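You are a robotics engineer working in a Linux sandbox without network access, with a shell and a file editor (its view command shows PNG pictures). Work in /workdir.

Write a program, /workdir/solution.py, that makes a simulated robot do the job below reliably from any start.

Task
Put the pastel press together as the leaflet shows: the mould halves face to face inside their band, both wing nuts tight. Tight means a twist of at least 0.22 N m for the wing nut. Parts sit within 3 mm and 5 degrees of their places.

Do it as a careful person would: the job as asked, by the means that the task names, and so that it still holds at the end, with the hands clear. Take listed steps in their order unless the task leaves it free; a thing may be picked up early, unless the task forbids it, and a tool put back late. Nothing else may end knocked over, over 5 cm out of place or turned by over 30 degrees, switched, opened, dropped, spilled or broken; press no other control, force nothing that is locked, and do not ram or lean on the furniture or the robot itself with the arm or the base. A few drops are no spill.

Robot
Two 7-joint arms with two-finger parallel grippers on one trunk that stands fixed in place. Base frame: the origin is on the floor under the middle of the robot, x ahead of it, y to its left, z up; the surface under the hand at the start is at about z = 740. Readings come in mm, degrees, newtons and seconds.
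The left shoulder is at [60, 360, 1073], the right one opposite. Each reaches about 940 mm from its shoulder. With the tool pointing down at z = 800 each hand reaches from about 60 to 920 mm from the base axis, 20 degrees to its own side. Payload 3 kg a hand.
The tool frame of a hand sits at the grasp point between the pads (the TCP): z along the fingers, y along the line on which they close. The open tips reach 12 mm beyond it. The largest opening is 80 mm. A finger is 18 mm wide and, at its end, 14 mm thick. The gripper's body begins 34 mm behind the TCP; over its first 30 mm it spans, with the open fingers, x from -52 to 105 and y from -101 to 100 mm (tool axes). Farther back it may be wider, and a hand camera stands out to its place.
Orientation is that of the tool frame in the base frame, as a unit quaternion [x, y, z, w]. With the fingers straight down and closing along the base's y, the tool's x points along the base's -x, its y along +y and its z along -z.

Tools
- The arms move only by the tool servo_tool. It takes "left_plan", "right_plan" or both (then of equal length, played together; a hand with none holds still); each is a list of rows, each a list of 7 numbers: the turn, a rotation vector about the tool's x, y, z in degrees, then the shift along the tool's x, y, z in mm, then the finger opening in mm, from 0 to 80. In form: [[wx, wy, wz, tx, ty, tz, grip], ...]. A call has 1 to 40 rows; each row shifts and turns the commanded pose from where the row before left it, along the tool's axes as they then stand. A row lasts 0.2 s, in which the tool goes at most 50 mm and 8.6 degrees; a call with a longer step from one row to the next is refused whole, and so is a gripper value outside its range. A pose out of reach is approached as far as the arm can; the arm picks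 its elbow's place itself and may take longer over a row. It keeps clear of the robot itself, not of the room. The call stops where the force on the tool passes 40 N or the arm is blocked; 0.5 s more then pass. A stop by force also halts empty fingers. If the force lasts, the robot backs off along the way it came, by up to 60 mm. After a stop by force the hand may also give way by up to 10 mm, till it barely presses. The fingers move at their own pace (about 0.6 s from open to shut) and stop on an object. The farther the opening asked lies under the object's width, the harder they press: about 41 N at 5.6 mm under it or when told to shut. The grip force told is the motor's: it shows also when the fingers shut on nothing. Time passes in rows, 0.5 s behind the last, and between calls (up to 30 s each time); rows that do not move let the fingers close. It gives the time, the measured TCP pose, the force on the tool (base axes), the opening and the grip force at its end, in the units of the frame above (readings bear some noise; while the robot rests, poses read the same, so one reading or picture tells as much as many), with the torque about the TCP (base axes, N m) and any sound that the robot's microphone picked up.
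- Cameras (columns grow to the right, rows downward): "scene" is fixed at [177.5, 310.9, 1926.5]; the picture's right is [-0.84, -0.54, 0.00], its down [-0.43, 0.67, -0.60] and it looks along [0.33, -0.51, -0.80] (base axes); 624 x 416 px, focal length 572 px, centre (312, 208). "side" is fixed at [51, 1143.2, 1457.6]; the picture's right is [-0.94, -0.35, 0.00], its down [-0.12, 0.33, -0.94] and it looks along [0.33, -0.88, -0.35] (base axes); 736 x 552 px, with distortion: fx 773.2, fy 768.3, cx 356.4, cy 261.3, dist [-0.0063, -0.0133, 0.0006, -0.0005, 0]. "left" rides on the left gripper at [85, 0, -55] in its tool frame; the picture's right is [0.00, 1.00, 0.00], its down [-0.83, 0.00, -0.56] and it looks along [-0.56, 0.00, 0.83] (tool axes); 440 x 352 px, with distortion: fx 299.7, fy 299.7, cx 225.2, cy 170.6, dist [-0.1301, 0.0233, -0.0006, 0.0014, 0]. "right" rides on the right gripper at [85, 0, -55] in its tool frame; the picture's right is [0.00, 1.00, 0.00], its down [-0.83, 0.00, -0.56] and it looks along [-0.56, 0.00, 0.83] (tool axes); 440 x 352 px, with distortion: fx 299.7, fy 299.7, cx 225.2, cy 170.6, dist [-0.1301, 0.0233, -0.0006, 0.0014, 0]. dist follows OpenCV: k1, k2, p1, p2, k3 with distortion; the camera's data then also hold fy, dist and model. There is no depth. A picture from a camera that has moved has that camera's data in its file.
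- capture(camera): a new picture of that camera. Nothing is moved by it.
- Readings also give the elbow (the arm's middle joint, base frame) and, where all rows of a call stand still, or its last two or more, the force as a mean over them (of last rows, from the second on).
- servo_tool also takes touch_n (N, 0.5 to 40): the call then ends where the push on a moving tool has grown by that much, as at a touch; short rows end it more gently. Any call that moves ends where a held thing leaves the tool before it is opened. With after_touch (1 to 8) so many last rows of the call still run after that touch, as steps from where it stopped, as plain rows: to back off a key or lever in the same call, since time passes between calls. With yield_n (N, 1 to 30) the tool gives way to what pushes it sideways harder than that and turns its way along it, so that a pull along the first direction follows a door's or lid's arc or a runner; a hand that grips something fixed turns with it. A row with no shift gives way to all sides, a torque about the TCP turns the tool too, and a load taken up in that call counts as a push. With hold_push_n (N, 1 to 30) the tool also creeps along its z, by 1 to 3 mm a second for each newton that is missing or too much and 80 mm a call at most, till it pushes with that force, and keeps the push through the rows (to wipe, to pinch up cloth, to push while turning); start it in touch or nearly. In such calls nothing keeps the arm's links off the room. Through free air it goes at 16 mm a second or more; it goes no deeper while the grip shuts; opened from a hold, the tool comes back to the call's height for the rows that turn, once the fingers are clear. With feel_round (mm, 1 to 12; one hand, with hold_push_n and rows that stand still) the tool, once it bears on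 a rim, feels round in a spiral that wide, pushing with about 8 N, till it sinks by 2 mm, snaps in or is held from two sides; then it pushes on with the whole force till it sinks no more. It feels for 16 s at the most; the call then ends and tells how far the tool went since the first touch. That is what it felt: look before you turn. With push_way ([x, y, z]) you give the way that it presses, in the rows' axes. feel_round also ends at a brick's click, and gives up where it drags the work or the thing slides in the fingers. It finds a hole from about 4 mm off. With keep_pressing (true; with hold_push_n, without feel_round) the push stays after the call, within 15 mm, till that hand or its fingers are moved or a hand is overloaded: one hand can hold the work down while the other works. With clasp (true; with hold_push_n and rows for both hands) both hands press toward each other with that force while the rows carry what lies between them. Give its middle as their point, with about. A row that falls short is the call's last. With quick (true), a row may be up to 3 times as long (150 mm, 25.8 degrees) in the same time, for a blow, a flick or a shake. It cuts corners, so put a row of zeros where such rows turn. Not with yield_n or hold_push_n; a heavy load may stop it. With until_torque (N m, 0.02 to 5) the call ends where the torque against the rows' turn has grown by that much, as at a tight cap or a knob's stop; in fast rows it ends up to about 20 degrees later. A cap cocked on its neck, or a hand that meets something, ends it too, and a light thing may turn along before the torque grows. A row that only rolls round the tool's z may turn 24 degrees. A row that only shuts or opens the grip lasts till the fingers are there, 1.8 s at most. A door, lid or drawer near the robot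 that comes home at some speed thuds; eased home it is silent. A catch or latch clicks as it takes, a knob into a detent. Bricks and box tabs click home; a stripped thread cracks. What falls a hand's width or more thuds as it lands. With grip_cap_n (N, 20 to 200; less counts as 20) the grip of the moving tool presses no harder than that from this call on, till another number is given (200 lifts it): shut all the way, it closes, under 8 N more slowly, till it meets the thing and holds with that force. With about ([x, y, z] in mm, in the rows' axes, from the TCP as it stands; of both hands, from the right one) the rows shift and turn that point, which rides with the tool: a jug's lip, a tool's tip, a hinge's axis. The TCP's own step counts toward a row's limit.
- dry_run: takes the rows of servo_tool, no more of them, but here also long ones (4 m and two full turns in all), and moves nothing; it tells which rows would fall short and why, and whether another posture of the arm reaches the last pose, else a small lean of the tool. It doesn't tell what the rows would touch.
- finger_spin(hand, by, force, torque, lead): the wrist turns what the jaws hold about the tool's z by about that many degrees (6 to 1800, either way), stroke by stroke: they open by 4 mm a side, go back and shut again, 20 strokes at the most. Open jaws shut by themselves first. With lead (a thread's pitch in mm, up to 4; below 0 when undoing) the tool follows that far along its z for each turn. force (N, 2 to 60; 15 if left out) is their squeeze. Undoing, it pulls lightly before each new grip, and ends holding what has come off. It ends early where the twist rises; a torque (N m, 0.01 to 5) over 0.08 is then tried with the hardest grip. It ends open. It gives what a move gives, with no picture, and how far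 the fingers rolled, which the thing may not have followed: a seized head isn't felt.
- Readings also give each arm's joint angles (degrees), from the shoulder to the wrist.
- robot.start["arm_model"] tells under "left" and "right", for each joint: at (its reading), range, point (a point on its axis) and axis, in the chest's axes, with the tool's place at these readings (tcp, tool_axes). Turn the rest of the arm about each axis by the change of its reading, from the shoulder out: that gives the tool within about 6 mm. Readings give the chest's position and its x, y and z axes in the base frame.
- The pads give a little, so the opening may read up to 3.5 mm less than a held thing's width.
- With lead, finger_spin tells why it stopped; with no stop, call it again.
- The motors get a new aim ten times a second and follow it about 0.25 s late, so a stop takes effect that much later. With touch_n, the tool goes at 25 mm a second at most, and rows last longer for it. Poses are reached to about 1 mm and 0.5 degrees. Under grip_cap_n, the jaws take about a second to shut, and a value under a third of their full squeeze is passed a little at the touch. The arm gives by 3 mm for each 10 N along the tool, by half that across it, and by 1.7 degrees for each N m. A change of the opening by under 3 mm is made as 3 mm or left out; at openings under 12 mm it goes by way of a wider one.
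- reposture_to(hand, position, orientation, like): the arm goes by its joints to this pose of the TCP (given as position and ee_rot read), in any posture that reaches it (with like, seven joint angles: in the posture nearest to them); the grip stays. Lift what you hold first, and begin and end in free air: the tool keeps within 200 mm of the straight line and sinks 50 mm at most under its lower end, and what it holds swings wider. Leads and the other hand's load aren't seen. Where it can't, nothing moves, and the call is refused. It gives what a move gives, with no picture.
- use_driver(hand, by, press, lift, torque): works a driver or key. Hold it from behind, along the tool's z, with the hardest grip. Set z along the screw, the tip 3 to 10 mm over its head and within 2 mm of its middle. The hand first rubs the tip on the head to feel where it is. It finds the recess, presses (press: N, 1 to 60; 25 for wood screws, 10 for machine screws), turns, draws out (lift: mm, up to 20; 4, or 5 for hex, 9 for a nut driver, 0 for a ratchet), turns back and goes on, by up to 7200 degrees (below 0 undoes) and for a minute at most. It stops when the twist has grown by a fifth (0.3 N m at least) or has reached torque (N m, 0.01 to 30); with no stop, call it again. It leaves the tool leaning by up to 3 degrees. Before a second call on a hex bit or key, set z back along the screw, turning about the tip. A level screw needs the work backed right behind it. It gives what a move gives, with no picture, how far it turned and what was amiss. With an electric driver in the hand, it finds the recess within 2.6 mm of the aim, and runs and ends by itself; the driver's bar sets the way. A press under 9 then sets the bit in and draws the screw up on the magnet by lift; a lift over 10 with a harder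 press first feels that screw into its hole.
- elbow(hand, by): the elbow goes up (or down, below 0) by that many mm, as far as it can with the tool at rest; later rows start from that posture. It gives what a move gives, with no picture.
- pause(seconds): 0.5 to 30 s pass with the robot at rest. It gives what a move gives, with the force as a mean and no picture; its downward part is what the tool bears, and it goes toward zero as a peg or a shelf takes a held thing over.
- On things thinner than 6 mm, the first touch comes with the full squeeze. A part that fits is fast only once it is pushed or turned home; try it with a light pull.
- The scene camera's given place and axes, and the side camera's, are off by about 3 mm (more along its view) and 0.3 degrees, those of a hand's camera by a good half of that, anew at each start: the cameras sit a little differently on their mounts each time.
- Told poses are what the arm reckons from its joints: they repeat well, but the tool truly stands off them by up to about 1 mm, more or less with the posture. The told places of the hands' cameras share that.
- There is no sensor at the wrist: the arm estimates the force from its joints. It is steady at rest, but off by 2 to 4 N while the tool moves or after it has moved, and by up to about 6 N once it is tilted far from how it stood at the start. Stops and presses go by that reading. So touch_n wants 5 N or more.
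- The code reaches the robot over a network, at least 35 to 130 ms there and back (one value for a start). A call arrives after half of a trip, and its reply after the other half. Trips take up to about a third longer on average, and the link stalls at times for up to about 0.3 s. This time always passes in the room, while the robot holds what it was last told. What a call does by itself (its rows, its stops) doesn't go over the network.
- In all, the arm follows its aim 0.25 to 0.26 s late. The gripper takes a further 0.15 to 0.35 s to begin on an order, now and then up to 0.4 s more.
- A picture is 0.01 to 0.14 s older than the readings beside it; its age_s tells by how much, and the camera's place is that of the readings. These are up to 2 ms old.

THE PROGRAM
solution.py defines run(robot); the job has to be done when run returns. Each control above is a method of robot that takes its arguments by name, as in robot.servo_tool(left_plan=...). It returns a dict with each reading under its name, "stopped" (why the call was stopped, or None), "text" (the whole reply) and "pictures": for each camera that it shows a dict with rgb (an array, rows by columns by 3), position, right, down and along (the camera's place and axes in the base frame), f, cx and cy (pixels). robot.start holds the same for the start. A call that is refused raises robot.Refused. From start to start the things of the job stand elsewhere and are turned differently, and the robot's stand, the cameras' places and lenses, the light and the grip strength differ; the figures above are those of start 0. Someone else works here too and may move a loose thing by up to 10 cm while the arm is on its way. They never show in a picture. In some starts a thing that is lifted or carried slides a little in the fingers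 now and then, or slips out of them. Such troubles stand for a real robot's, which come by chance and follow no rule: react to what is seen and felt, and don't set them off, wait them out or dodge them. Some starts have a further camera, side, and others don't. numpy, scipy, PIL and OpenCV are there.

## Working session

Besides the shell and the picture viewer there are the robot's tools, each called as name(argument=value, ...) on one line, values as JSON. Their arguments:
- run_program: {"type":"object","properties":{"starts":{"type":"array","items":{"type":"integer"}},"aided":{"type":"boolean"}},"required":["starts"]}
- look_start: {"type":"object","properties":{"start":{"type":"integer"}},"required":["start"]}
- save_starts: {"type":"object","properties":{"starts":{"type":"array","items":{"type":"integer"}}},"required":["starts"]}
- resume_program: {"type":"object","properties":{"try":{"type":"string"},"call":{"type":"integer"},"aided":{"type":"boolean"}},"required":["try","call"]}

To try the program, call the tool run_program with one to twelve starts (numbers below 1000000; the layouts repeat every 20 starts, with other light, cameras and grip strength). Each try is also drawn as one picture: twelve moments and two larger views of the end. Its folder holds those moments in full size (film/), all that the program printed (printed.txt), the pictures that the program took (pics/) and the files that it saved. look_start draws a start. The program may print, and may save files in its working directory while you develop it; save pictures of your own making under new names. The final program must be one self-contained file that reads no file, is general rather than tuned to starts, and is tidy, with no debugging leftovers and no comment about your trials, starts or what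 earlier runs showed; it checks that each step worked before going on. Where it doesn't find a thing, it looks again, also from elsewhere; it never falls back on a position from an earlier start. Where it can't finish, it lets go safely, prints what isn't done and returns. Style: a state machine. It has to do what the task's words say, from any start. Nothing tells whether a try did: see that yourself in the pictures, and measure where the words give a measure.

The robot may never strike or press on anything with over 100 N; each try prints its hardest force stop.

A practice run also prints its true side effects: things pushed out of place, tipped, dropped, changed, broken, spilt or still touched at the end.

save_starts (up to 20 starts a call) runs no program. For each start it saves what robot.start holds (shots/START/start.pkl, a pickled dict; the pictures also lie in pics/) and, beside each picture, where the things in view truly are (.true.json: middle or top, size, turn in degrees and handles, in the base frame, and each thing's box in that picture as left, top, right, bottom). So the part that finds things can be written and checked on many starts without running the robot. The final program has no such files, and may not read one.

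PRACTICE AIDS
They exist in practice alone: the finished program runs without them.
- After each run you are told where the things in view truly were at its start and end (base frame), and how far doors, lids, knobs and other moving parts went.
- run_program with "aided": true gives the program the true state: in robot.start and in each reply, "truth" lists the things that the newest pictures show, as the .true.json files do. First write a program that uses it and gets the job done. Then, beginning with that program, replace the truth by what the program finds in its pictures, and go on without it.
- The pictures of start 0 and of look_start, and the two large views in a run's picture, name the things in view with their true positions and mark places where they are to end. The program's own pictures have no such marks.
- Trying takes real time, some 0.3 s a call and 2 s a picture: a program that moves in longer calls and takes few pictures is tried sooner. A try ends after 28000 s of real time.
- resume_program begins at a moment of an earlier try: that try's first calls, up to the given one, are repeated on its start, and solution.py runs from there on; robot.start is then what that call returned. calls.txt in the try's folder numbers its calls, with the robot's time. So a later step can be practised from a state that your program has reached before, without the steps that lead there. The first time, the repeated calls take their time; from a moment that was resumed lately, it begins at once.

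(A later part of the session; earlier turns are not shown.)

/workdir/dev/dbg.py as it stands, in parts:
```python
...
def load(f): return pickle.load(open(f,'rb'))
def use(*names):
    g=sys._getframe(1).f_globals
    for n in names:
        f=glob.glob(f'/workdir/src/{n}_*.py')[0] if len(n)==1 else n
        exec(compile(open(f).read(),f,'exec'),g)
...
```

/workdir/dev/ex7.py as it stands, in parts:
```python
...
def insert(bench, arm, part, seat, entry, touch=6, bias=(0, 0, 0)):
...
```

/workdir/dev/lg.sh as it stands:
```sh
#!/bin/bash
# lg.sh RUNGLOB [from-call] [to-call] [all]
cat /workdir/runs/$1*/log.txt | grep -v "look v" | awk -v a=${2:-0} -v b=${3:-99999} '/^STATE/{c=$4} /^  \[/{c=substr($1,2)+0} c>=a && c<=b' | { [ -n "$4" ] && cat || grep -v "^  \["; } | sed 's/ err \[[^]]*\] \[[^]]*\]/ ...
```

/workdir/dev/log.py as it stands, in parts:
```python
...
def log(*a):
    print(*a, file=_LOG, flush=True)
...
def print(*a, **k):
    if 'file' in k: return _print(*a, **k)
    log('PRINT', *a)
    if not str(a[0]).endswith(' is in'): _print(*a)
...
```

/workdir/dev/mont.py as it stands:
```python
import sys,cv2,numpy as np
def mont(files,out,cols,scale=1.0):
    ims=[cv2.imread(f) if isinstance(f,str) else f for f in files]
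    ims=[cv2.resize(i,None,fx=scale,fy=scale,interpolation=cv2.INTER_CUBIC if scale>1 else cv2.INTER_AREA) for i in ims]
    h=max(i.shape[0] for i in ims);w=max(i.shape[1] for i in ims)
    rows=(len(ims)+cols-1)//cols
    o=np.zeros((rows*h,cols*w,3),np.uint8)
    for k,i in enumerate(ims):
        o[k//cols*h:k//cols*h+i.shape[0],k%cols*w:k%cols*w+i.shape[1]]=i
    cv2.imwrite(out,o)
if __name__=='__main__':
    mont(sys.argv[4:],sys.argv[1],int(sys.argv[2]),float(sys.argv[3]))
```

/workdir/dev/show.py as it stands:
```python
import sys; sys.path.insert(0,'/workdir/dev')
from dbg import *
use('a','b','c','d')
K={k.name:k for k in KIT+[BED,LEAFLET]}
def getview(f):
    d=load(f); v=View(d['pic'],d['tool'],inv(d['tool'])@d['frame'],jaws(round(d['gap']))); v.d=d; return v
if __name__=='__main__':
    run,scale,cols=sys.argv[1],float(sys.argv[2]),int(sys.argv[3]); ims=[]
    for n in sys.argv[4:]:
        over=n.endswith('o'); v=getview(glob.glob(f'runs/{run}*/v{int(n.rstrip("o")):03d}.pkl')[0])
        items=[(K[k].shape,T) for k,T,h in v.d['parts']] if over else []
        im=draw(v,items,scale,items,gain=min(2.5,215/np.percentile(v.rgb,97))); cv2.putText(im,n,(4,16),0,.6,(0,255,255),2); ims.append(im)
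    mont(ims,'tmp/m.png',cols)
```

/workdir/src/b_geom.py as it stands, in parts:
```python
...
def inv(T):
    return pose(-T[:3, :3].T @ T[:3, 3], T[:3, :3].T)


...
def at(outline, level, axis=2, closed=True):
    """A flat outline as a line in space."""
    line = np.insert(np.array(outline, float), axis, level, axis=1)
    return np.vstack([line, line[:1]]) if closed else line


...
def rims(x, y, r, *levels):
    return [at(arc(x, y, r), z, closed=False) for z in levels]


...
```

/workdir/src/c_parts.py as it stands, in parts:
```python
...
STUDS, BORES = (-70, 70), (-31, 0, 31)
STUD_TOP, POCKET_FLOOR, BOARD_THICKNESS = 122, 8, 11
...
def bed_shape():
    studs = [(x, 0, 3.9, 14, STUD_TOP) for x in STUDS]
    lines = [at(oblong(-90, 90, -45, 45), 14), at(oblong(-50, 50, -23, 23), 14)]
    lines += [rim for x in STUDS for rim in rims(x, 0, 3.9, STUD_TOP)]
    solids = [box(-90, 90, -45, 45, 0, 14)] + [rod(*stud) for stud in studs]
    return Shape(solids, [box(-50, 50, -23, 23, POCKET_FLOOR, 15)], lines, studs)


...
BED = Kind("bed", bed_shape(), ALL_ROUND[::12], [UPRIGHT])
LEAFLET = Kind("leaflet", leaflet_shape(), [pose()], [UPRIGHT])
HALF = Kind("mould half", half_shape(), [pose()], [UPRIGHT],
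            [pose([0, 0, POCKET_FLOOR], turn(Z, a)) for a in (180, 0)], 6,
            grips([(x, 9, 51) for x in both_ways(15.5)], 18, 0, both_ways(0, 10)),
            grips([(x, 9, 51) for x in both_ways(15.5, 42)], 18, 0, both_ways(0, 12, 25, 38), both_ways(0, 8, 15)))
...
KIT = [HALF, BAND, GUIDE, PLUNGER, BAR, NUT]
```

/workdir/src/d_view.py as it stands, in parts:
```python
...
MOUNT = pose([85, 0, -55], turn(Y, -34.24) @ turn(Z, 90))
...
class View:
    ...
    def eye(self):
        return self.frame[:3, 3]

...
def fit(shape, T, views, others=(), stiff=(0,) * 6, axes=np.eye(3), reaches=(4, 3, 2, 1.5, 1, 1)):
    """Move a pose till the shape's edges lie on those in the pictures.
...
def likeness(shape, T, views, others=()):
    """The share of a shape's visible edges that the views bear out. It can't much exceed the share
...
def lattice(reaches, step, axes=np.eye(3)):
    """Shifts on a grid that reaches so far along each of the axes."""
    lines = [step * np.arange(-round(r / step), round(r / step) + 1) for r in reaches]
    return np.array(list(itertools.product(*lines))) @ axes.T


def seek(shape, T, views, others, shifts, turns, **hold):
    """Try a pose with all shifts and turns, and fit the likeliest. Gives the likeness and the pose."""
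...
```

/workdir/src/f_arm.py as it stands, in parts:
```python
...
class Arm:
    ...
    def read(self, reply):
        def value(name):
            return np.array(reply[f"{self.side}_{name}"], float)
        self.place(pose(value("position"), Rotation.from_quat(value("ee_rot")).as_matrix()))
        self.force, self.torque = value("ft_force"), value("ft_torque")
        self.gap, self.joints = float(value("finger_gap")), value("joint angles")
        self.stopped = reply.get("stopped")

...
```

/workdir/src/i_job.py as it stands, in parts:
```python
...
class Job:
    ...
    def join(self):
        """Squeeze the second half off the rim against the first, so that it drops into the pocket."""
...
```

View /workdir/tmp/m.png

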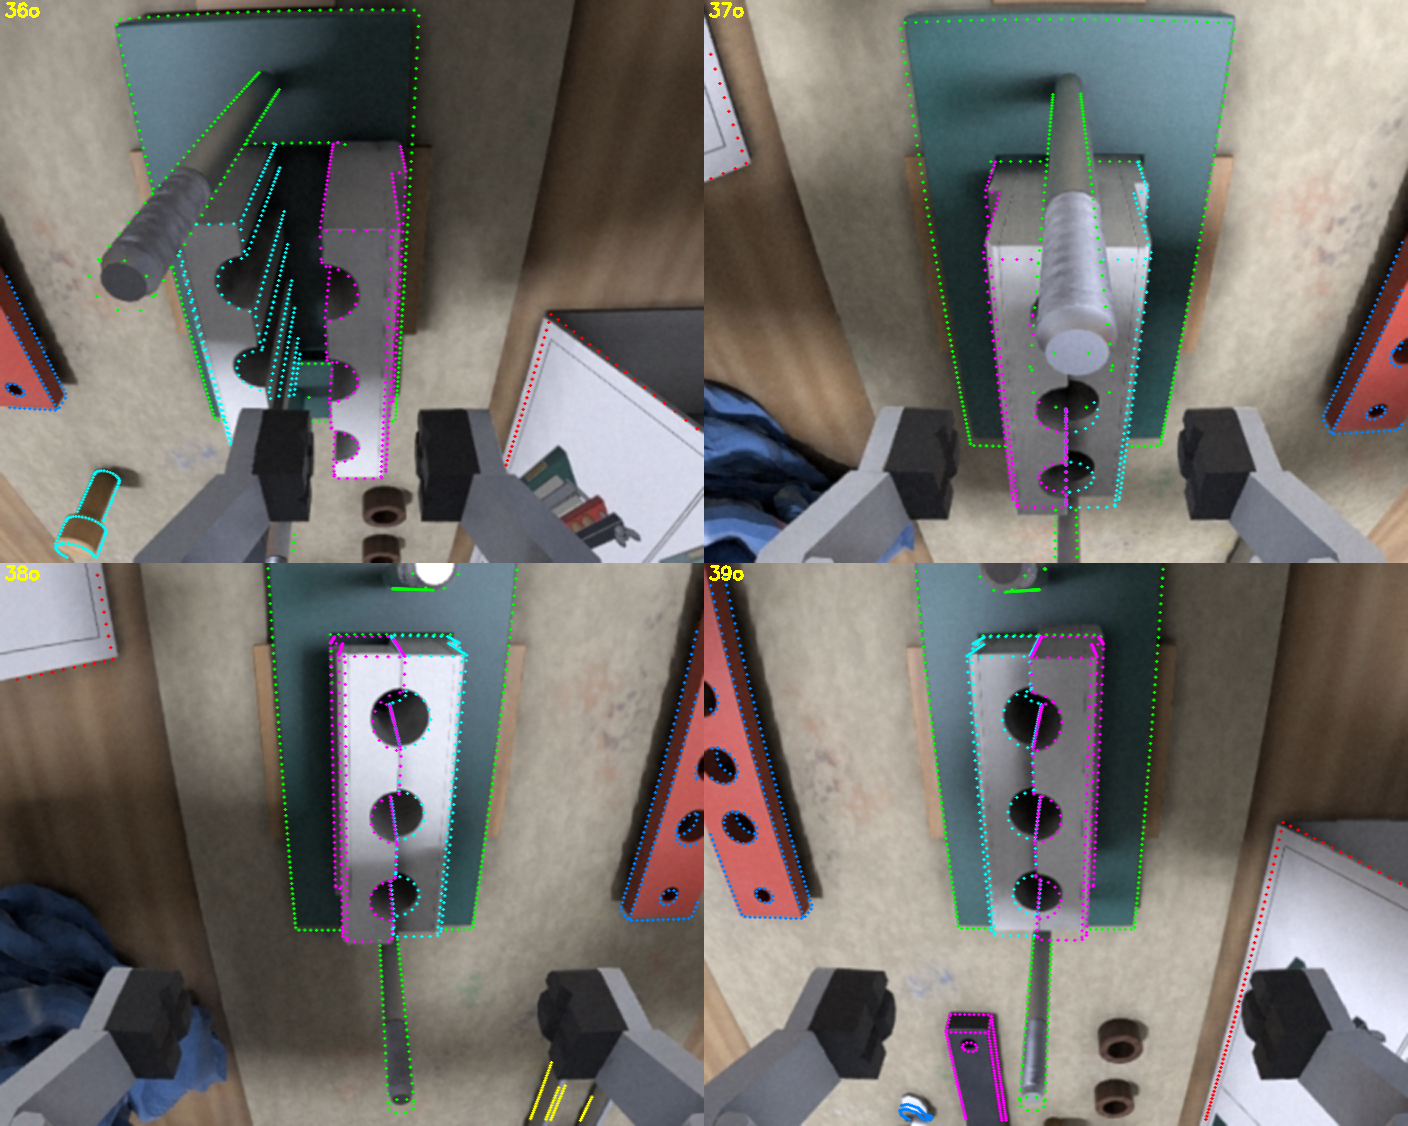

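```bash
cd /workdir; cat dev/dbg.py | head -30; cat > tmp/bed.py <<'E'
import sys; sys.path.insert(0,'/workdir/dev')
from dbg import *
use('a','b')
np.set_printoptions(precision=1, suppress=True, linewidth=200)
for run in sys.argv[1:]:
    last=None; out=[]
    for f in sorted(glob.glob(f'/workdir/runs/{run}/v*.pkl')):
        d=load(f); b=[T for k,T,h in d['parts'] if k=='bed']
        if b and (last is None or np.abs(b[0]-last)[:3,3].max()>0.45):
            last=b[0]; out.append(f"{f[-7:-4]}:{last[0,3]%50:.1f},{(last[1,3]+25)%50-25:.1f},{last[2,3]-751:.1f}")
    print(run, (inv(MOUNT)@d['mount'])[:3,3] if 'MOUNT' in globals() else d['mount'][:3,3], ' '.join(out[:14]))
E
python3 tmp/bed.py 024_start{24,25,26,27,41,43} 023_start{20,22}
```

```text
import sys,pickle,glob,json,time
sys.path.insert(0,'/workdir/dev')
from mont import mont
def load(f): return pickle.load(open(f,'rb'))
def use(*names):
    g=sys._getframe(1).f_globals
    for n in names:
        f=glob.glob(f'/workdir/src/{n}_*.py')[0] if len(n)==1 else n
        exec(compile(open(f).read(),f,'exec'),g)
def draw(view,items,scale=2,others=(),crop=None,gain=1.0):
    import cv2,numpy as np
    im=cv2.resize(np.clip(view.rgb[...,::-1]*gain,0,255).astype(np.uint8),None,fx=scale,fy=scale,interpolation=cv2.INTER_CUBIC)
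    cols=[(0,255,0),(0,0,255),(255,255,0),(255,0,255),(0,255,255),(255,128,0)];allp=[]
    for k,(sh,T) in enumerate(items):
        p,_=view.edges(sh,T,others)
        q=(view.project(p@T[:3,:3].T+T[:3,3])+.5)*scale-.5;allp.append(q)
        for u in q: cv2.circle(im,(int(round(u[0]*8)),int(round(u[1]*8))),8,cols[k%6],-1,cv2.LINE_AA,3)
    if crop:
        q=np.vstack(allp);c=q.mean(0) if len(q) else np.array(im.shape[1::-1])/2
        x=int(np.clip(c[0]-crop[0]/2,0,max(0,im.shape[1]-crop[0])));y=int(np.clip(c[1]-crop[1]/2,0,max(0,im.shape[0]-crop[1])))
        im=im[y:y+crop[1],x:x+crop[0]]
    return im
024_start24 [ 86.5  -0.8 -55.2] 013:32.1,0.7,1.4 025:33.0,1.5,1.7 036:33.5,1.9,1.7 037:32.7,1.5,1.5 038:32.1,-0.0,0.5
024_start25 [ 83.3  -1.1 -55.5] 013:33.7,1.8,1.0 043:33.9,2.4,0.6 044:34.4,2.2,1.3 050:34.4,1.7,1.6 055:33.9,2.2,1.6 056:33.9,1.0,1.3 061:33.6,2.4,0.9 067:33.6,2.7,0.3
024_start26 [ 86.2  -0.7 -55.6] 013:33.1,-0.2,1.0 030:33.2,-0.7,0.8 058:33.3,0.2,0.7 093:33.4,-0.7,0.5 094:33.2,0.4,0.5 104:33.6,-0.7,0.6 105:33.4,0.4,0.5 107:33.0,-0.5,0.7 111:33.3,-0.4,1.2 114:33.0,-0.9,1.3
024_start27 [ 85.3   1.3 -55.5] 013:33.9,-0.3,0.5 029:34.0,-0.6,0.0 054:34.1,0.1,-0.3 066:34.4,-0.7,0.0 101:33.9,-0.6,-0.1 102:35.2,-0.6,-0.0 103:34.2,-1.2,0.1 105:35.1,-0.7,0.3 106:34.3,-1.3,0.5 107:35.2,-1.2,0.6 108:34.1,-1.8,0.6 109:35.1,-1.2,0.6 110:34.5,-1.7,0.6
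024_start41 [ 83.1   0.6 -52.6] 013:32.5,-0.4,-0.0 018:33.0,0.5,0.2 024:33.3,-0.2,0.5 047:33.1,0.5,0.5 054:32.7,0.6,0.1 059:32.9,1.1,0.1 066:33.0,0.6,0.2 075:33.6,-0.3,0.1 102:32.4,0.2,0.0 112:34.0,-0.2,0.1 113:32.7,0.5,0.1 114:33.1,-0.7,0.1 115:33.3,-0.2,0.2 117:33.0,-0.8,0.3
024_start43 [ 85.5  -1.5 -56.4] 013:33.1,-0.8,0.1 018:33.2,0.4,0.5 030:33.3,0.2,1.1 042:33.7,-1.0,0.8 050:32.9,0.3,0.7 073:33.8,-0.2,0.7 092:32.6,-0.1,0.7 122:34.0,0.0,0.8 123:33.5,0.0,0.8 124:34.0,-0.7,0.9 126:33.5,-1.0,0.8 127:34.1,-0.7,0.9 130:33.7,-1.2,0.9 131:34.2,-1.2,1.0
023_start20 [ 87.1   0.6 -57.9] 013:32.6,0.6,1.1 018:33.2,0.2,1.1 024:33.3,0.7,1.0 031:33.0,0.0,1.0 042:33.1,-1.0,1.0 043:31.9,-0.7,0.8 048:32.2,0.5,0.5 060:32.2,1.1,0.4 093:32.2,0.4,0.3 111:32.3,0.9,0.4 113:31.8,0.5,0.6 117:31.8,0.4,1.1
023_start22 [ 86.1  -0.3 -56.1] 013:33.5,-1.4,1.7 018:33.7,-0.4,1.7 032:34.1,0.7,2.1 043:34.2,-0.3,2.1 054:34.1,-1.5,2.0 055:33.5,-1.6,1.2 060:33.4,-0.5,1.1 084:33.7,0.0,1.1 090:33.3,-0.5,1.2 096:34.0,-1.4,1.1 107:33.6,-0.8,1.0 118:34.1,-1.0,1.0 119:33.3,-0.7,0.9 120:33.8,-1.5,1.0
```

```bash
cd /workdir; cat > tmp/bed2.py <<'E'
import sys,re; sys.path.insert(0,'/workdir/dev')
from dbg import *
from show import getview
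use('a','b','c','d')
np.set_printoptions(precision=1, suppress=True, linewidth=200)
K={k.name:k for k in KIT+[BED,LEAFLET]}
for run in sys.argv[1:]:
    L=open(f'/workdir/runs/{run}/log.txt').read()
    n=[int(m.group(1)) for m in re.finditer(r'NOTE seat \d+ v(\d+) \[ *[-\d.]+ +(1[89]|2[01])\.',L)][0]
    for m in (n-1,n):
        v=getview(f'/workdir/runs/{run}/v{m:03d}.pkl'); P=[(K[k],T) for k,T,h in v.d['parts']]
        bed=[T for k,T in P if k is BED][0]; others=[(k.shape,T) for k,T in P if k is not BED]; al=[(k.shape,T) for k,T in P]
        hs=sorted([T for k,T in P if k is HALF],key=lambda T:T[2,3])
        s=''
        for st in (20,2):
            B=fit(BED.shape,bed,[v],others,(2,2,st,3000,3000,20)); 
            if st==2: B=fit(BED.shape,B,[v],others,(2,2,st,3000,3000,20))
            H=[fit(HALF.shape,h,[v],al,(0.5,0.5,1,20,20,0.5)) for h in hs]
            s+=f' | bed {(B-bed)[:3,3]} {likeness(BED.shape,B,[v],others):.2f} h1 {(inv(B)@H[0])[:3,3]} h2 {(inv(B)@H[1])[:3,3]}'
        print(run[-2:],m,s)
E
python3 tmp/bed2.py 024_start{24,25,26,27,41,43} 023_start{20,22}
```

```text
24 35  | bed [0.6 0.1 0.2] 0.62 h1 [ 0.8 -1.2  5.5] h2 [-0.  20.9 23.3] | bed [0.7 0.2 0.4] 0.62 h1 [ 0.9 -1.3  5.2] h2 [ 0.1 20.8 23.1]
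24 36  | bed [-0.8 -0.3 -0.2] 0.56 h1 [-0.2  0.2  7.1] h2 [-1.4 19.8 12. ] | bed [-1.8 -1.5 -2.4] 0.73 h1 [-1.4  1.1  9.4] h2 [-2.5 20.8 14.2]
25 41  | bed [-0.1 -0.  -0.1] 0.75 h1 [0.1 0.3 7.3] h2 [-0.3 19.  24. ] | bed [-0.2 -0.  -0.2] 0.75 h1 [0.1 0.3 7.4] h2 [-0.3 19.1 24.1]
25 42  | bed [ 0.3  0.5 -0.1] 0.77 h1 [0.1 0.  7.4] h2 [-0.4 18.8 14.6] | bed [ 0.3  0.5 -0.3] 0.77 h1 [0.1 0.  7.6] h2 [-0.4 18.8 14.8]
26 39  | bed [-0.2  0.4  0.1] 0.63 h1 [-0.3  0.6  8.1] h2 [ 0.9 19.  25.8] | bed [-0.2  0.4  0.4] 0.65 h1 [-0.3  0.6  7.9] h2 [ 0.9 19.  25.6]
26 40  | bed [ 0.  -0.1 -0.2] 0.74 h1 [-0.3  0.6  8. ] h2 [ 0.5 20.6 14.9] | bed [-0.1 -0.1 -0.4] 0.75 h1 [-0.3  0.7  8.2] h2 [ 0.5 20.7 15.1]
27 28  | bed [-0.  -0.5 -0.1] 0.55 h1 [0.3 0.3 7.7] h2 [-0.4 19.4 24.4] | bed [-0.1 -0.5 -0.2] 0.56 h1 [0.3 0.4 7.9] h2 [-0.4 19.5 24.6]
27 29  | bed [ 0.2  0.  -0.2] 0.73 h1 [0.4 0.3 7.7] h2 [ 0.7 20.6 14.7] | bed [ 0.   0.1 -0.6] 0.73 h1 [0.4 0.4 8.1] h2 [ 0.7 20.8 15.1]
41 33  | bed [-0.3 -0.2  0.1] 0.57 h1 [-0.   0.5  8. ] h2 [ 0.4 19.5 25.3] | bed [-0.3 -0.2  0.4] 0.58 h1 [-0.1  0.5  7.8] h2 [ 0.3 19.5 25.1]
41 34  | bed [-0.   0.2 -0.4] 0.73 h1 [-0.   0.6  8.2] h2 [-0.1 20.1 15.1] | bed [-0.   0.3 -0.6] 0.72 h1 [0.  0.6 8.5] h2 [-0.1 20.1 15.4]
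43 28  | bed [ 0.  -0.1  0.3] 0.74 h1 [0.3 0.  7.3] h2 [-0.3 19.6 25. ] | bed [ 0.1 -0.1  0.6] 0.75 h1 [ 0.4 -0.   7. ] h2 [-0.2 19.5 24.7]
43 29  | bed [ 0.1 -0.1  0.2] 0.75 h1 [-0.3  0.1  7.8] h2 [-0.5 20.  14.5] | bed [ 0.2 -0.   0.5] 0.76 h1 [-0.3 -0.   7.5] h2 [-0.4 19.9 14.1]
20 23  | bed [ 0.1  0.8 -0.1] 0.73 h1 [-0.5  1.6  7. ] h2 [ 0.6 19.1 26.5] | bed [ 0.1  0.8 -0.2] 0.72 h1 [-0.5  1.6  7.1] h2 [ 0.6 19.1 26.6]
20 24  | bed [-0.1 -0.2 -0.1] 0.74 h1 [-1.9  0.7  8.6] h2 [-0.5 20.3 14.9] | bed [-0.1 -0.2 -0.2] 0.74 h1 [-1.9  0.7  8.7] h2 [-0.5 20.3 15. ]
22 27  | bed [-0.1 -0.2  0.1] 0.75 h1 [0.4 0.7 7.3] h2 [-1.5 19.  23.6] | bed [-0.  -0.2  0.2] 0.75 h1 [0.5 0.7 7.2] h2 [-1.5 19.  23.5]
22 28  | bed [ 0.2  0.  -0. ] 0.76 h1 [-0.2  0.8  7.9] h2 [-0.6 19.9 14.9] | bed [ 0.2  0.  -0.1] 0.76 h1 [-0.2  0.8  7.9] h2 [-0.6 19.9 14.9]
```

```bash
cd /workdir; cat > tmp/bed3.py <<'E'
import sys,re; sys.path.insert(0,'/workdir/dev')
from dbg import *
from show import getview
use('a','b','c','d')
np.set_printoptions(precision=1, suppress=True, linewidth=200)
K={k.name:k for k in KIT+[BED,LEAFLET]}
t0=time.time(); N=0
for run in sys.argv[1:]:
    L=open(f'/workdir/runs/{run}/log.txt').read()
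    ns=sorted({int(m.group(1)) for m in re.finditer(r'NOTE (?:seat|straddle) \d+ v(\d+)',L)}|{int(m.group(1))-1 for m in re.finditer(r'NOTE seat \d+ v(\d+)',L)})[:26]
    out=[]
    for m in ns:
        v=getview(f'/workdir/runs/{run}/v{m:03d}.pkl'); P=[(K[k],T) for k,T,h in v.d['parts']]
        bed=[T for k,T in P if k is BED][0]; others=[(k.shape,T) for k,T in P if k is not BED]
        A=fit(BED.shape,bed,[v],others,(2,2,20,3000,3000,20)); la=likeness(BED.shape,A,[v],others)
        lb,B=seek(BED.shape,bed,[v],others,lattice((2,2,2),0.5),[np.eye(3)],stiff=(2,2,5,3000,3000,20)); lb=likeness(BED.shape,B,[v],others); N+=1
        if np.abs(A-B)[:3,3].max()>0.6: out.append(f'{m}: {la:.2f}->{lb:.2f} {(B-A)[:3,3]}')
    print(run,len(ns),' | '.join(out))
print((time.time()-t0)/N)
E
python3 tmp/bed3.py 024_start{24,25,26,27,41,43} 023_start{20,22}
```

```text
024_start24 5 36: 0.56->0.72 [-1.1 -1.5 -2.4] | 37: 0.57->0.78 [-0.2 -0.1 -1.7]
024_start25 13 54: 0.10->0.14 [-1.7 -0.3  1.5]
024_start26 26 105: 0.55->0.59 [-0.3 -0.8  2.2]
024_start27 26 
024_start41 26 74: 0.19->0.23 [-0.3  0.2 -1.4]
024_start43 26 41: 0.18->0.22 [-0.   0.2 -1. ] | 123: 0.56->0.59 [-0.4 -0.7  2.1]
023_start20 26 
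023_start22 26 54: 0.73->0.79 [-0.   0.2 -0.6]
0.08397010277057516
```

```bash
cd /workdir; python3 dev/show.py 024_start24 2 2 35o 35 25o 24o
```

```text
(no output)
```

View /workdir/tmp/m.png

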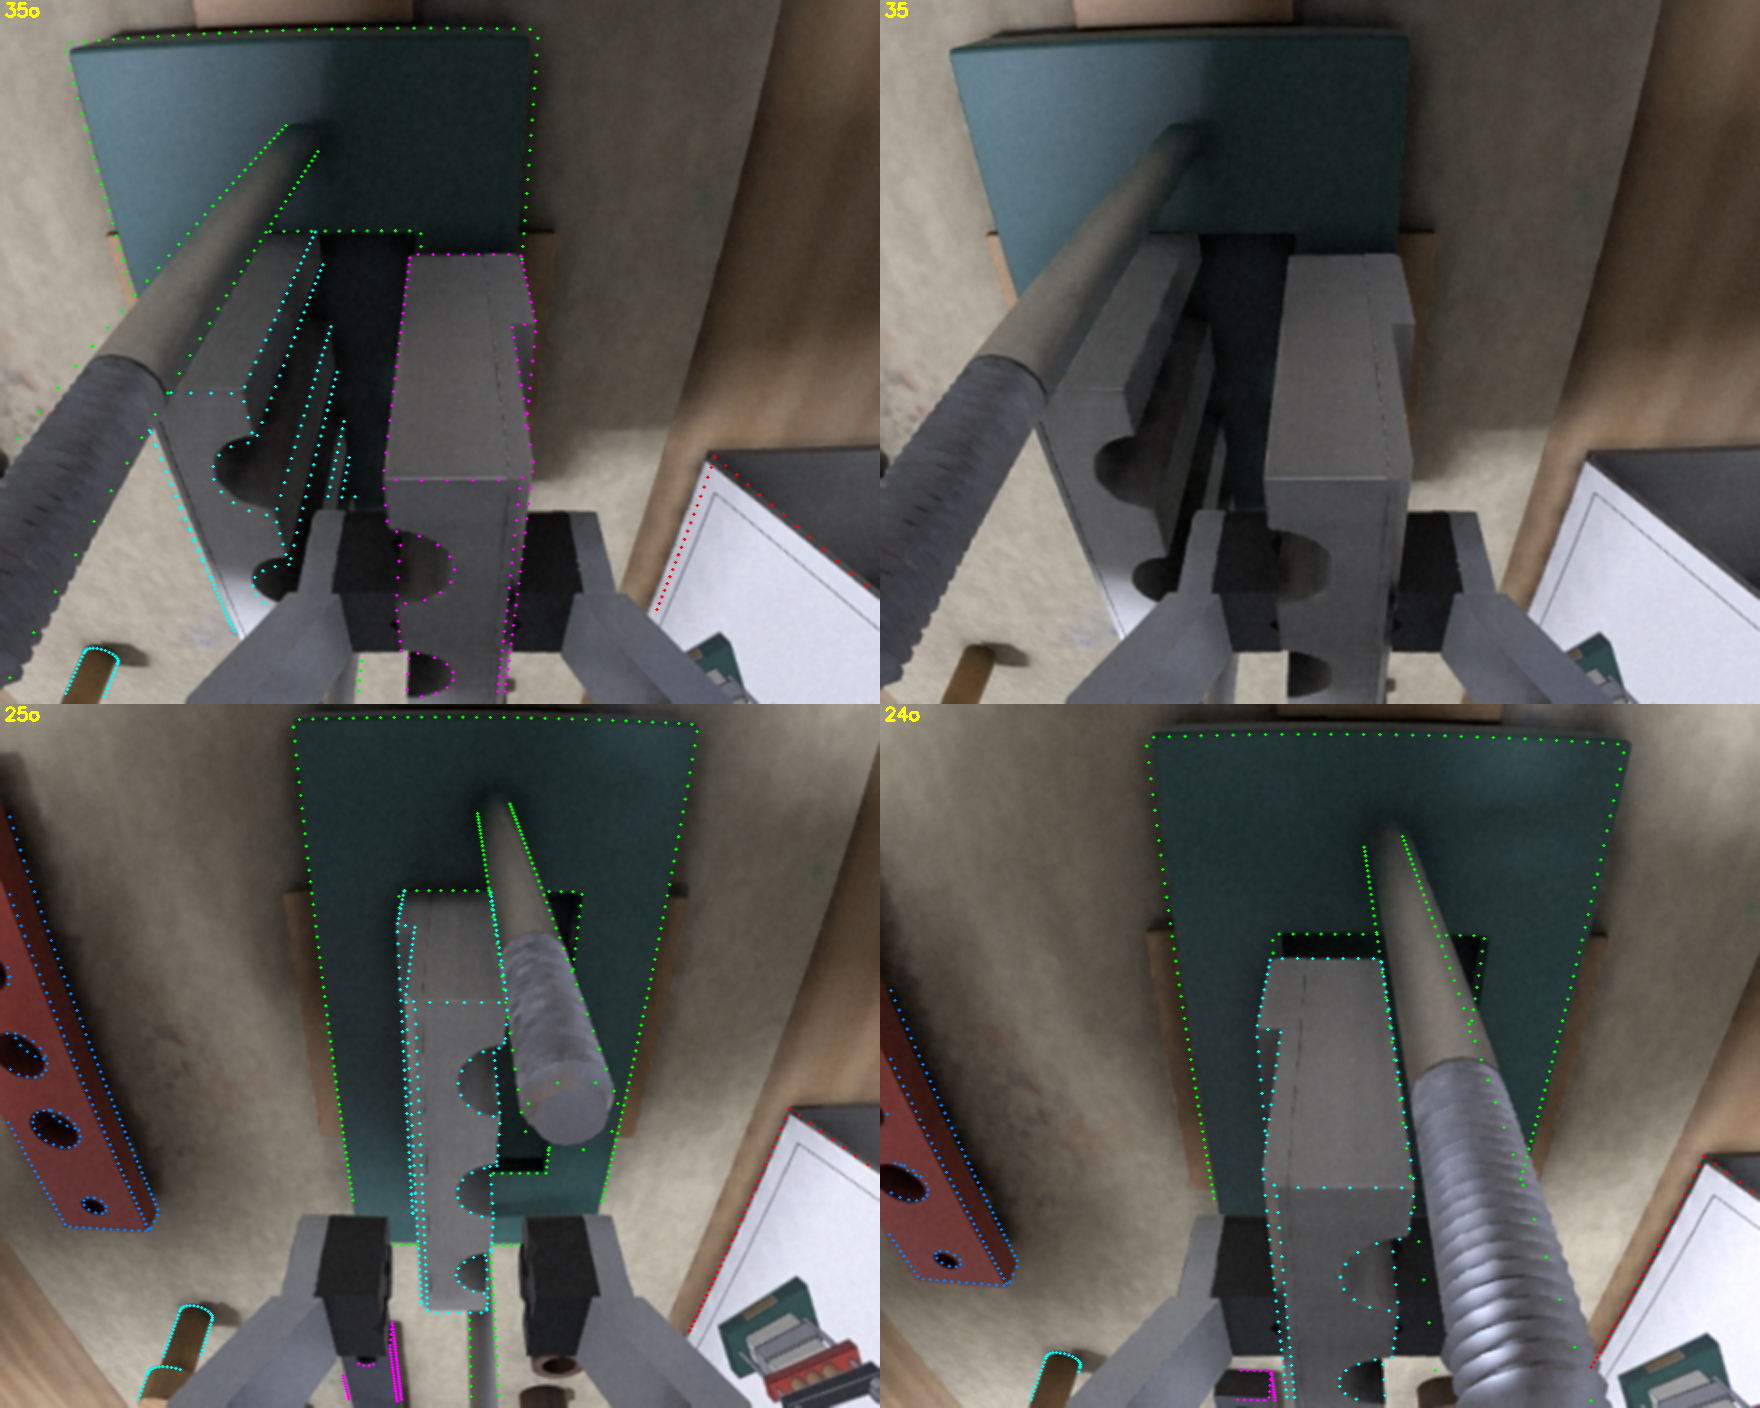

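```bash
cd /workdir; python3 - <<'E'
def sub(f,a,b):
    s=open(f).read(); assert s.count(a)==1,(f,a,s.count(a)); open(f,'w').write(s.replace(a,b))
sub('src/c_parts.py','''    lines += [rim for x in STUDS for rim in rims(x, 0, 3.9, STUD_TOP)]
''','''    lines += [rim for x in STUDS for rim in rims(x, 0, 3.9, STUD_TOP)]
    lines += [at(np.array([(90, 22), (90, 45), (44, 45)]) * corner, 0, closed=False)
              for corner in itertools.product((1, -1), repeat=2)]
''')
E
sed -i 's/for st in (20,2):/for st in (20,3):/; s/            if st==2: B=.*/            if st==3: B=seek(BED.shape,bed,[v],others,lattice((2,2,2.5),0.5),[np.eye(3)],stiff=(2,2,st,3000,3000,20))[1]/' tmp/bed2.py;  python3 tmp/bed2.py 024_start{24,25,26,27,41,43} 023_start{20,22}; python3 tmp/bed3.py 024_start{24,25,26,27,41,43} 023_start{20,22}
```

```text
24 35  | bed [0.6 0.1 0.1] 0.62 h1 [ 0.8 -1.2  5.5] h2 [-0.  20.9 23.3] | bed [-0.9 -1.5 -2.3] 0.67 h1 [-0.8  0.3  7.9] h2 [-1.6 22.4 25.8]
24 36  | bed [-0.9 -0.3 -0.2] 0.55 h1 [-0.2  0.2  7.2] h2 [-1.4 19.9 12.1] | bed [-1.8 -1.6 -2.6] 0.74 h1 [-1.5  1.2  9.5] h2 [-2.7 20.9 14.4]
25 41  | bed [-0.1 -0.  -0.1] 0.75 h1 [0.1 0.3 7.3] h2 [-0.2 19.  24. ] | bed [-0.1 -0.  -0.2] 0.76 h1 [0.1 0.3 7.4] h2 [-0.3 19.  24.1]
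25 42  | bed [ 0.3  0.4 -0.1] 0.77 h1 [0.  0.  7.4] h2 [-0.4 18.8 14.6] | bed [ 0.3  0.4 -0.2] 0.77 h1 [0.  0.1 7.5] h2 [-0.4 18.8 14.7]
26 39  | bed [-0.2  0.4  0.1] 0.63 h1 [-0.3  0.6  8.1] h2 [ 0.9 19.  25.8] | bed [-0.2  0.4  0.3] 0.65 h1 [-0.3  0.6  7.9] h2 [ 0.9 19.  25.6]
26 40  | bed [ 0.  -0.1 -0.2] 0.74 h1 [-0.3  0.6  8. ] h2 [ 0.5 20.6 14.9] | bed [-0.  -0.1 -0.3] 0.75 h1 [-0.3  0.7  8.2] h2 [ 0.5 20.7 15. ]
27 28  | bed [-0.  -0.5 -0.1] 0.55 h1 [0.3 0.3 7.7] h2 [-0.4 19.4 24.4] | bed [-0.1 -0.5 -0.2] 0.56 h1 [0.4 0.4 7.8] h2 [-0.4 19.4 24.5]
27 29  | bed [ 0.2  0.  -0.2] 0.73 h1 [0.4 0.3 7.7] h2 [ 0.7 20.6 14.7] | bed [ 0.1  0.1 -0.4] 0.73 h1 [0.4 0.4 8. ] h2 [ 0.7 20.8 14.9]
41 33  | bed [-0.3 -0.2  0.1] 0.57 h1 [-0.   0.5  8. ] h2 [ 0.4 19.5 25.3] | bed [-0.3 -0.2  0.3] 0.57 h1 [-0.1  0.5  7.9] h2 [ 0.3 19.5 25.2]
41 34  | bed [-0.   0.2 -0.4] 0.73 h1 [-0.   0.6  8.2] h2 [-0.1 20.1 15.1] | bed [-0.1  0.3 -0.6] 0.71 h1 [0.  0.7 8.5] h2 [-0.1 20.1 15.4]
43 28  | bed [ 0.  -0.2  0.3] 0.74 h1 [0.3 0.  7.3] h2 [-0.3 19.6 25. ] | bed [ 0.1 -0.2  0.5] 0.75 h1 [0.3 0.  7.1] h2 [-0.3 19.6 24.7]
43 29  | bed [ 0.1 -0.1  0.2] 0.74 h1 [-0.4  0.1  7.8] h2 [-0.5 20.  14.5] | bed [ 0.2 -0.   0.5] 0.75 h1 [-0.3  0.   7.6] h2 [-0.5 19.9 14.2]
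20 23  | bed [ 0.1  0.8 -0.1] 0.73 h1 [-0.5  1.6  7. ] h2 [ 0.6 19.  26.5] | bed [ 0.1  0.7 -0.2] 0.73 h1 [-0.5  1.6  7.1] h2 [ 0.6 19.1 26.6]
20 24  | bed [-0.1 -0.2 -0.1] 0.72 h1 [-1.9  0.7  8.6] h2 [-0.5 20.3 14.9] | bed [-0.1 -0.2 -0.2] 0.72 h1 [-1.9  0.7  8.7] h2 [-0.5 20.3 15. ]
22 27  | bed [-0.1 -0.2  0.1] 0.74 h1 [0.4 0.7 7.3] h2 [-1.6 19.  23.6] | bed [-0.1 -0.2  0.1] 0.74 h1 [0.4 0.7 7.2] h2 [-1.6 19.  23.5]
22 28  | bed [ 0.2  0.  -0.1] 0.74 h1 [-0.2  0.8  7.9] h2 [-0.6 19.9 14.9] | bed [ 0.2 -0.  -0.1] 0.74 h1 [-0.2  0.8  7.9] h2 [-0.6 19.9 14.9]
024_start24 5 36: 0.55->0.73 [-0.9 -1.2 -2.2] | 37: 0.56->0.74 [-0.1 -0.1 -1.6]
024_start25 13 54: 0.10->0.14 [-1.7 -0.3  1.5]
024_start26 26 
024_start27 26 
024_start41 26 74: 0.19->0.23 [-0.3  0.2 -1.4]
024_start43 26 41: 0.18->0.22 [-0.   0.2 -1. ]
023_start20 26 
023_start22 26 54: 0.73->0.79 [-0.   0.2 -0.6]
0.08434169730920901
```

```bash
cd /workdir; for r in 41 43; do echo == $r; dev/lg.sh 024_start$r | grep -v -E "^(found|twist|straddle|PRINT|> (choose|next_part|tick_off|check_seat|tighten))" | sed 's/ call / /; s/ v[0-9]* / /; s/ tilt / t/; s/\] t\([0-9.]*\) \[.*/] t\1/' | tr '\n' ' ' | sed 's/> locate/\n> locate/g' | cut -c1-330; echo; done
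```

```text
== 41
> survey 0  
> locate 28 mould half locate 72 [-238.4 21.5 -0.3] t0.0 > pick 32 mould half pick 63 [-238.6 21.5 -0.2] t0.0 hand 76 [-238.0 20.6 30.8] t0.3 > build_in 41 mould half hand 69 [-0.5 0.6 24.4] t0.7 seat 61 [0.1 3. 7.9] t0.4 
> locate 52 mould half locate 70 [0.6 2.9 7.6] t0.0 > pick 56 mould half pick 59 [0.8 3.0 7.7 ] t0.0 hand 66 [0.6 2.4 37.7] t0.4 > build_in 65 mould half hand 72 [0.0 0.2 25.1] t0.2 seat 62 [0.4 0.4 7.9] t0.3 
> locate 74 mould half locate 75 [-340.0 29.0 -0.3] t0.0 > pick 78 mould half pick 66 [-340.0 28.8 -0.3] t0.0 hand 75 [-339.9 28.6 29.3] t0.4 > set_down 88 mould half SETBACK set_down Setback("the left arm didn't get there: stopped in row 16 (left hand): the held thing left the tool; the commanded pose is now the measured one") 
> locate 90 mould half locate 63 [-201.5 -92.4 -0.8] t0.0 > pick 95 mould half pick 69 [-201.5 -92.3 -0.7] t0.0 hand 78 [-201.6 -92.8 30. ] t0.2 > build_in 104 mould half hand 76 [0.5 19.2 25.4] t0.3 seat 74 [-0.1 20.0 15.1] t0.1 > join 112 mould half seat 52 [-0.2 0.7 7.7] t0.2 
> locate 126 band locate 62 [-299.9 -131.1 -0.4] t0.0 > pick 130 band pick 62 [-299.7 -131.2 -0.0] t0.0 hand 63 [-299.6 -132.3 29.7] t0.2 > build_in 139 band hand 63 [-1.9 2.2 79.9] t0.5 seat 74 [0.2 1.1 34.7] t0.1 
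> locate 147 guide locate 68 [0.0 -145.2 7.7] t0.0 > pick 151 guide pick 82 [0.0 -144.9 7.8] t0.0 hand 81 [0.6 -145.6 37.6] t0.2 > build_in 160 guide hand 79 [-0.3 0.5 132.7] t0.2 seat 84 [0.9 -0.4 68.0] t0.2 
> locate 168 plunger locate 64 [-1.2 -80.6 0.5] t0.0 > pick 172 plunger pick 67 [-1.0 -80.3 0.5] t0.0 hand 74 [-1.2 -80.0 30.3] t0.3 > build_in 181 plunger hand 74 [-29.9 0.3 88.2] t0.3 seat 55 [-30.6 -0.2 43.4] t0.3 
> locate 189 plunger locate 60 [274.5 -6.6 1.2] t0.0 > pick 193 plunger pick 56 [274.4 -6.7 1.2] t0.0 hand 71 [274.2 -5.7 30.7 ] t0.5 > build_in 202 plunger hand 70 [0.6 -0.8 87.9] t0.6 seat 61 [0.0 0.2 43.5] t0.3 
> locate 210 plunger locate 57 [391.3 62.6 -10.1] t0.0 > pick 214 plunger pick 62 [391.4 62.7 -10.2] t0.0 hand 72 [391.1 63.7 19.6] t0.5 > build_in 223 plunger hand 73 [31.7 1.3 90.8] t0.7 seat 58 [31.3 0.0 43.2] t0.3 
> locate 231 bar locate 72 [255.4 -49.4 -0.9] t0.0 > pick 235 bar pick 66 [255.2 -49.4 -0.9] t0.0 hand 34 [255.4 -49.7 27.5] t0.5 > build_in 244 bar SETBACK build_in Setback("the right arm didn't get there: stopped in row 4 (right hand): the held thing left the tool; the commanded pose is now the measured one") > recover 245 bar
> locate 246 bar locate 73 [253.8 -48.2 -0.5] t0.0 > pick 250 bar pick 72 [253.9 -48.2 -0.6] t0.0 hand 34 [254.2 -48.6 27.8] t0.5 > build_in 259 bar hand 29 [1.1 1.0 133.5 ] t0.3 seat 44 [-2.2 0.2 92.4] t0.2 
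> locate 267 bar locate 70 [-0.5 0.2 92.4] t0.0 
> locate 271 wing nut locate 71 [50.7 -190.0 8.4] t90.0 > pick 275 wing nut pick 71 [50.6 -190. 8.4] t90.0 hand 79 [49.9 -191.2 38.7] t89.6 > set_down 284 wing nut SETBACK set_down Setback("the right arm didn't get there: stopped in row 14 (right hand): the held thing left the tool; the commanded pose is now the measured one") >
> locate 286 wing nut locate 60 [96.7 -233.1 -3.1 ] t90.0 
> locate 290 wing nut locate 74 [96.8 -232.7 -2.8] t90.0 > push 294 wing nut 
> locate 300 wing nut locate 65 [98.1 -261.0 -2.7] t90.0 > pick 305 wing nut pick 73 [98.0 -261.1 -2.6] t90.0 hand 76 [97.2 -262.2 28.0] t89.8 > set_down 314 wing nut hand 73 [112.0 -178.8 24.5] t90.3 
> locate 321 wing nut locate 77 [113.0 -178.6 8.2] t90.0 > pick 325 wing nut pick 74 [113.1 -178.6 8.3] t90.0 hand 79 [112.0 -179.5 38.3] t89.6 > set_down 334 wing nut hand 71 [104.6 -183.1 19.1] t17.4 
> locate 341 wing nut locate 59 [104.3 -183.5 -0.7] t0.0 > pick 345 wing nut pick 62 [104.5 -183.8 -0.6] t0.0 hand 61 [104.1 -183.5 30.3] t0.8 > build_in 354 wing nut hand 71 [-69. 1.0 134.0] t0.9 > start_thread 360 wing nut seat 73 [-70.7 0.2 115.6] t0.6 
> locate 364 wing nut locate 72 [224.1 -182.9 7.6] t90.0 > pick 368 wing nut pick 68 [223.0 -183.0 7.8] t90.0 hand 73 [225.2 -182.3 37.9] t89.4 > set_down 377 wing nut hand 72 [1.7 -182.9 20.1] t17.0 
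> locate 384 wing nut locate 67 [3.2 -182.8 -0.3] t0.0 > pick 388 wing nut pick 61 [3.1 -182.5 -0.3 ] t0.0 hand 68 [2.3 -182.5 30.6] t0.5 > build_in 397 wing nut hand 77 [69.3 0.4 132.8] t0.4 > start_thread 405 wing nut seat 76 [69.6 0.2 115.0] t0.3 > run_down 409 wing nut > finish 726 wing nut 

== 43
> survey 0  
> locate 28 mould half locate 75 [-270.6 -44.2 0.4] t0.0 > pick 32 mould half pick 73 [-270.6 -44.0 0.4 ] t0.0 hand 78 [-270.4 -43.6 29.3] t0.4 > build_in 41 mould half hand 78 [-0.8 1.3 25.3] t0.3 seat 71 [-0.1 0.2 7.9] t0.1 
> locate 50 mould half locate 80 [-281.5 44. -0.7] t0.0 > pick 54 mould half pick 70 [-282.0 44.2 -0.6] t0.0 hand 75 [-282.2 43.2 29.2] t0.3 > set_down 63 mould half hand 78 [-193.5 -39.2 15.7] t0.3 
> locate 69 mould half locate 69 [-192.8 -36.9 -1.5] t0.0 > pick 73 mould half pick 69 [-193.0 -36.8 -1.3] t0.0 hand 77 [-192.7 -37.0 29.8] t0.4 > build_in 82 mould half hand 80 [-0.1 19.6 25.2] t0.1 seat 82 [-0.4 19.9 14.4] t0.2 > join 90 mould half seat 66 [-0.0 0.1 7.5] t0.1 
> locate 104 band locate 62 [-256.6 -171.7 -0.1] t0.0 > pick 108 band pick 67 [-257.2 -172. -0.1] t0.0 hand 67 [-257.4 -172.2 29.8] t0.1 > build_in 117 band hand 62 [0.1 -0.1 78.8] t0.2 seat 67 [-0.4 0.9 34.4] t0.2 
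> locate 125 guide locate 78 [0.3 -145.5 7.5] t0.0 > pick 129 guide pick 88 [-0.4 -145.4 7.7] t0.0 hand 89 [-0.3 -144.8 37.4] t0.3 > build_in 138 guide hand 86 [-0.1 0.2 132.2] t0.4 seat 39 [1.1 0.4 68.6] t4.1 
> locate 150 guide locate 70 [-0.2 0.6 66.4] t0.0 
> locate 154 plunger locate 61 [165.5 -129.2 0.9] t0.0 > pick 158 plunger pick 61 [165.6 -129.1 0.9] t0.0 hand 76 [165.7 -127.3 29.3] t0.2 > build_in 167 plunger hand 78 [-31.2 0.9 89.5] t0.2 seat 60 [-30.8 -0.0 42.9] t0.6 
> locate 175 plunger locate 62 [265.2 -206.8 0.9] t0.0 > pick 179 plunger pick 62 [265.3 -206.5 0.8] t0.0 hand 75 [264.9 -205.8 29.1] t0.2 > build_in 188 plunger hand 76 [0.5 -0.0 89.6] t0.2 seat 61 [0.9 0.8 42.7] t0.5 
> locate 196 plunger locate 63 [362.8 36.0 0.2] t0.0 > pick 200 plunger pick 59 [363.0 36.4 0.2] t0.0 hand 71 [362.2 37.0 29.5] t0.4 > set_down 209 plunger hand 77 [0.9 -287.7 4.6] t3.3 
> locate 215 plunger locate 59 [0.5 -287.8 -10.0] t0.0 > pick 219 plunger pick 64 [0.3 -288.1 -10.1] t0.0 hand 75 [0.5 -286.5 18.5] t0.6 > build_in 228 plunger hand 77 [30.9 0.2 88.0] t0.1 seat 62 [31.0 -0.0 42.8] t0.3 
> locate 236 bar locate 75 [266.5 -30.9 -1.3] t0.0 > pick 240 bar pick 73 [266.3 -31.1 -1.3] t0.0 hand 34 [266.1 -30.6 27.9] t0.2 > build_in 249 bar hand 32 [-0.7 -1.3 132.6] t0.2 seat 57 [-1.1 0.2 92.8] t0.0 
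> locate 257 wing nut locate 77 [89.4 -236.9 -3.8] t90.0 > push 261 wing nut 
> locate 267 wing nut locate 61 [87.3 -263.5 1.4] t120.0 > pick 272 wing nut pick 71 [87.6 -263.7 1.5 ] t120.0 hand 74 [87.2 -263.8 31.7] t119.3 > set_down 281 wing nut hand 82 [0.7 -173.1 24.4] t89.9 
> locate 287 wing nut locate 63 [3.3 -174.5 8.4] t90.0 > pick 291 wing nut pick 74 [3.1 -175.3 8.4] t90.0 hand 75 [2.7 -176.2 37.8] t89.5 > set_down 300 wing nut hand 79 [-3.7 -184.5 18.4 ] t17.3 
> locate 307 wing nut locate 73 [-3.8 -184.6 -1.0] t0.0 > pick 311 wing nut pick 69 [-4.1 -184.0 -0.9] t0.0 hand 76 [-3.2 -183.3 30.4] t1.0 > build_in 320 wing nut hand 81 [-70.5 -0.7 133.0] t0.5 > start_thread 326 wing nut seat 80 [-70.7 0.4 114.6] t0.2 
> locate 330 wing nut locate 71 [397.0 -71.7 -3.5] t74.9 > push 334 wing nut 
> locate 339 wing nut locate 69 [409.2 -97.2 -3.5] t90.0 > push 343 wing nut 
> locate 348 wing nut locate 62 [407.1 -129.7 -3.3] t90.0 > push 352 wing nut 
> locate 357 wing nut locate 65 [418.9 -166.1 -3.1 ] t90.0 > push 361 wing nut 
> locate 366 wing nut locate 71 [414.0 -204.3 -3.3] t90.0 > push 370 wing nut 
> locate 375 wing nut locate 68 [413.0 -246.7 -2.5] t90.0 > pick 379 wing nut pick 75 [412.9 -245.3 -2.5] t90.0 SETBACK pick Setback('the fingers met something on their way to the wing nut') > recover 387 wing nut 
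> locate 388 wing nut locate 72 [412.8 -246.6 -3.0] t90.0 > push 393 wing nut 
> locate 398 wing nut locate 70 [412.2 -289.0 -3.1] t90.0 > pick 402 wing nut pick 63 [412.3 -289.0 -3.1] t90.0 hand 67 [411.5 -289.3 27.0] t91.1 > set_down 411 wing nut hand 77 [-0.1 -198.7 24.6] t90.0 
> locate 417 wing nut locate 75 [0.4 -196.3 8.0] t90.0 > pick 421 wing nut pick 76 [0.4 -195.7 8.0] t90.0 hand 80 [-0.4 -193.8 37.6] t89.6 > set_down 431 wing nut hand 79 [-2.3 -183.4 18.4] t17.5 
> locate 438 wing nut locate 74 [-3.6 -183.4 -0.9] t0.0 > pick 442 wing nut pick 69 [-3.7 -183.3 -0.8] t0.0 hand 78 [-3.2 -183.4 29.9] t0.7 > build_in 451 wing nut hand 82 [71.1 -0.8 133.8] t0.4 > start_thread 456 wing nut seat 83 [69.3 0.0 114.4] t0.2 > run_down 460 wing nut > finish 954 wing nut 
```

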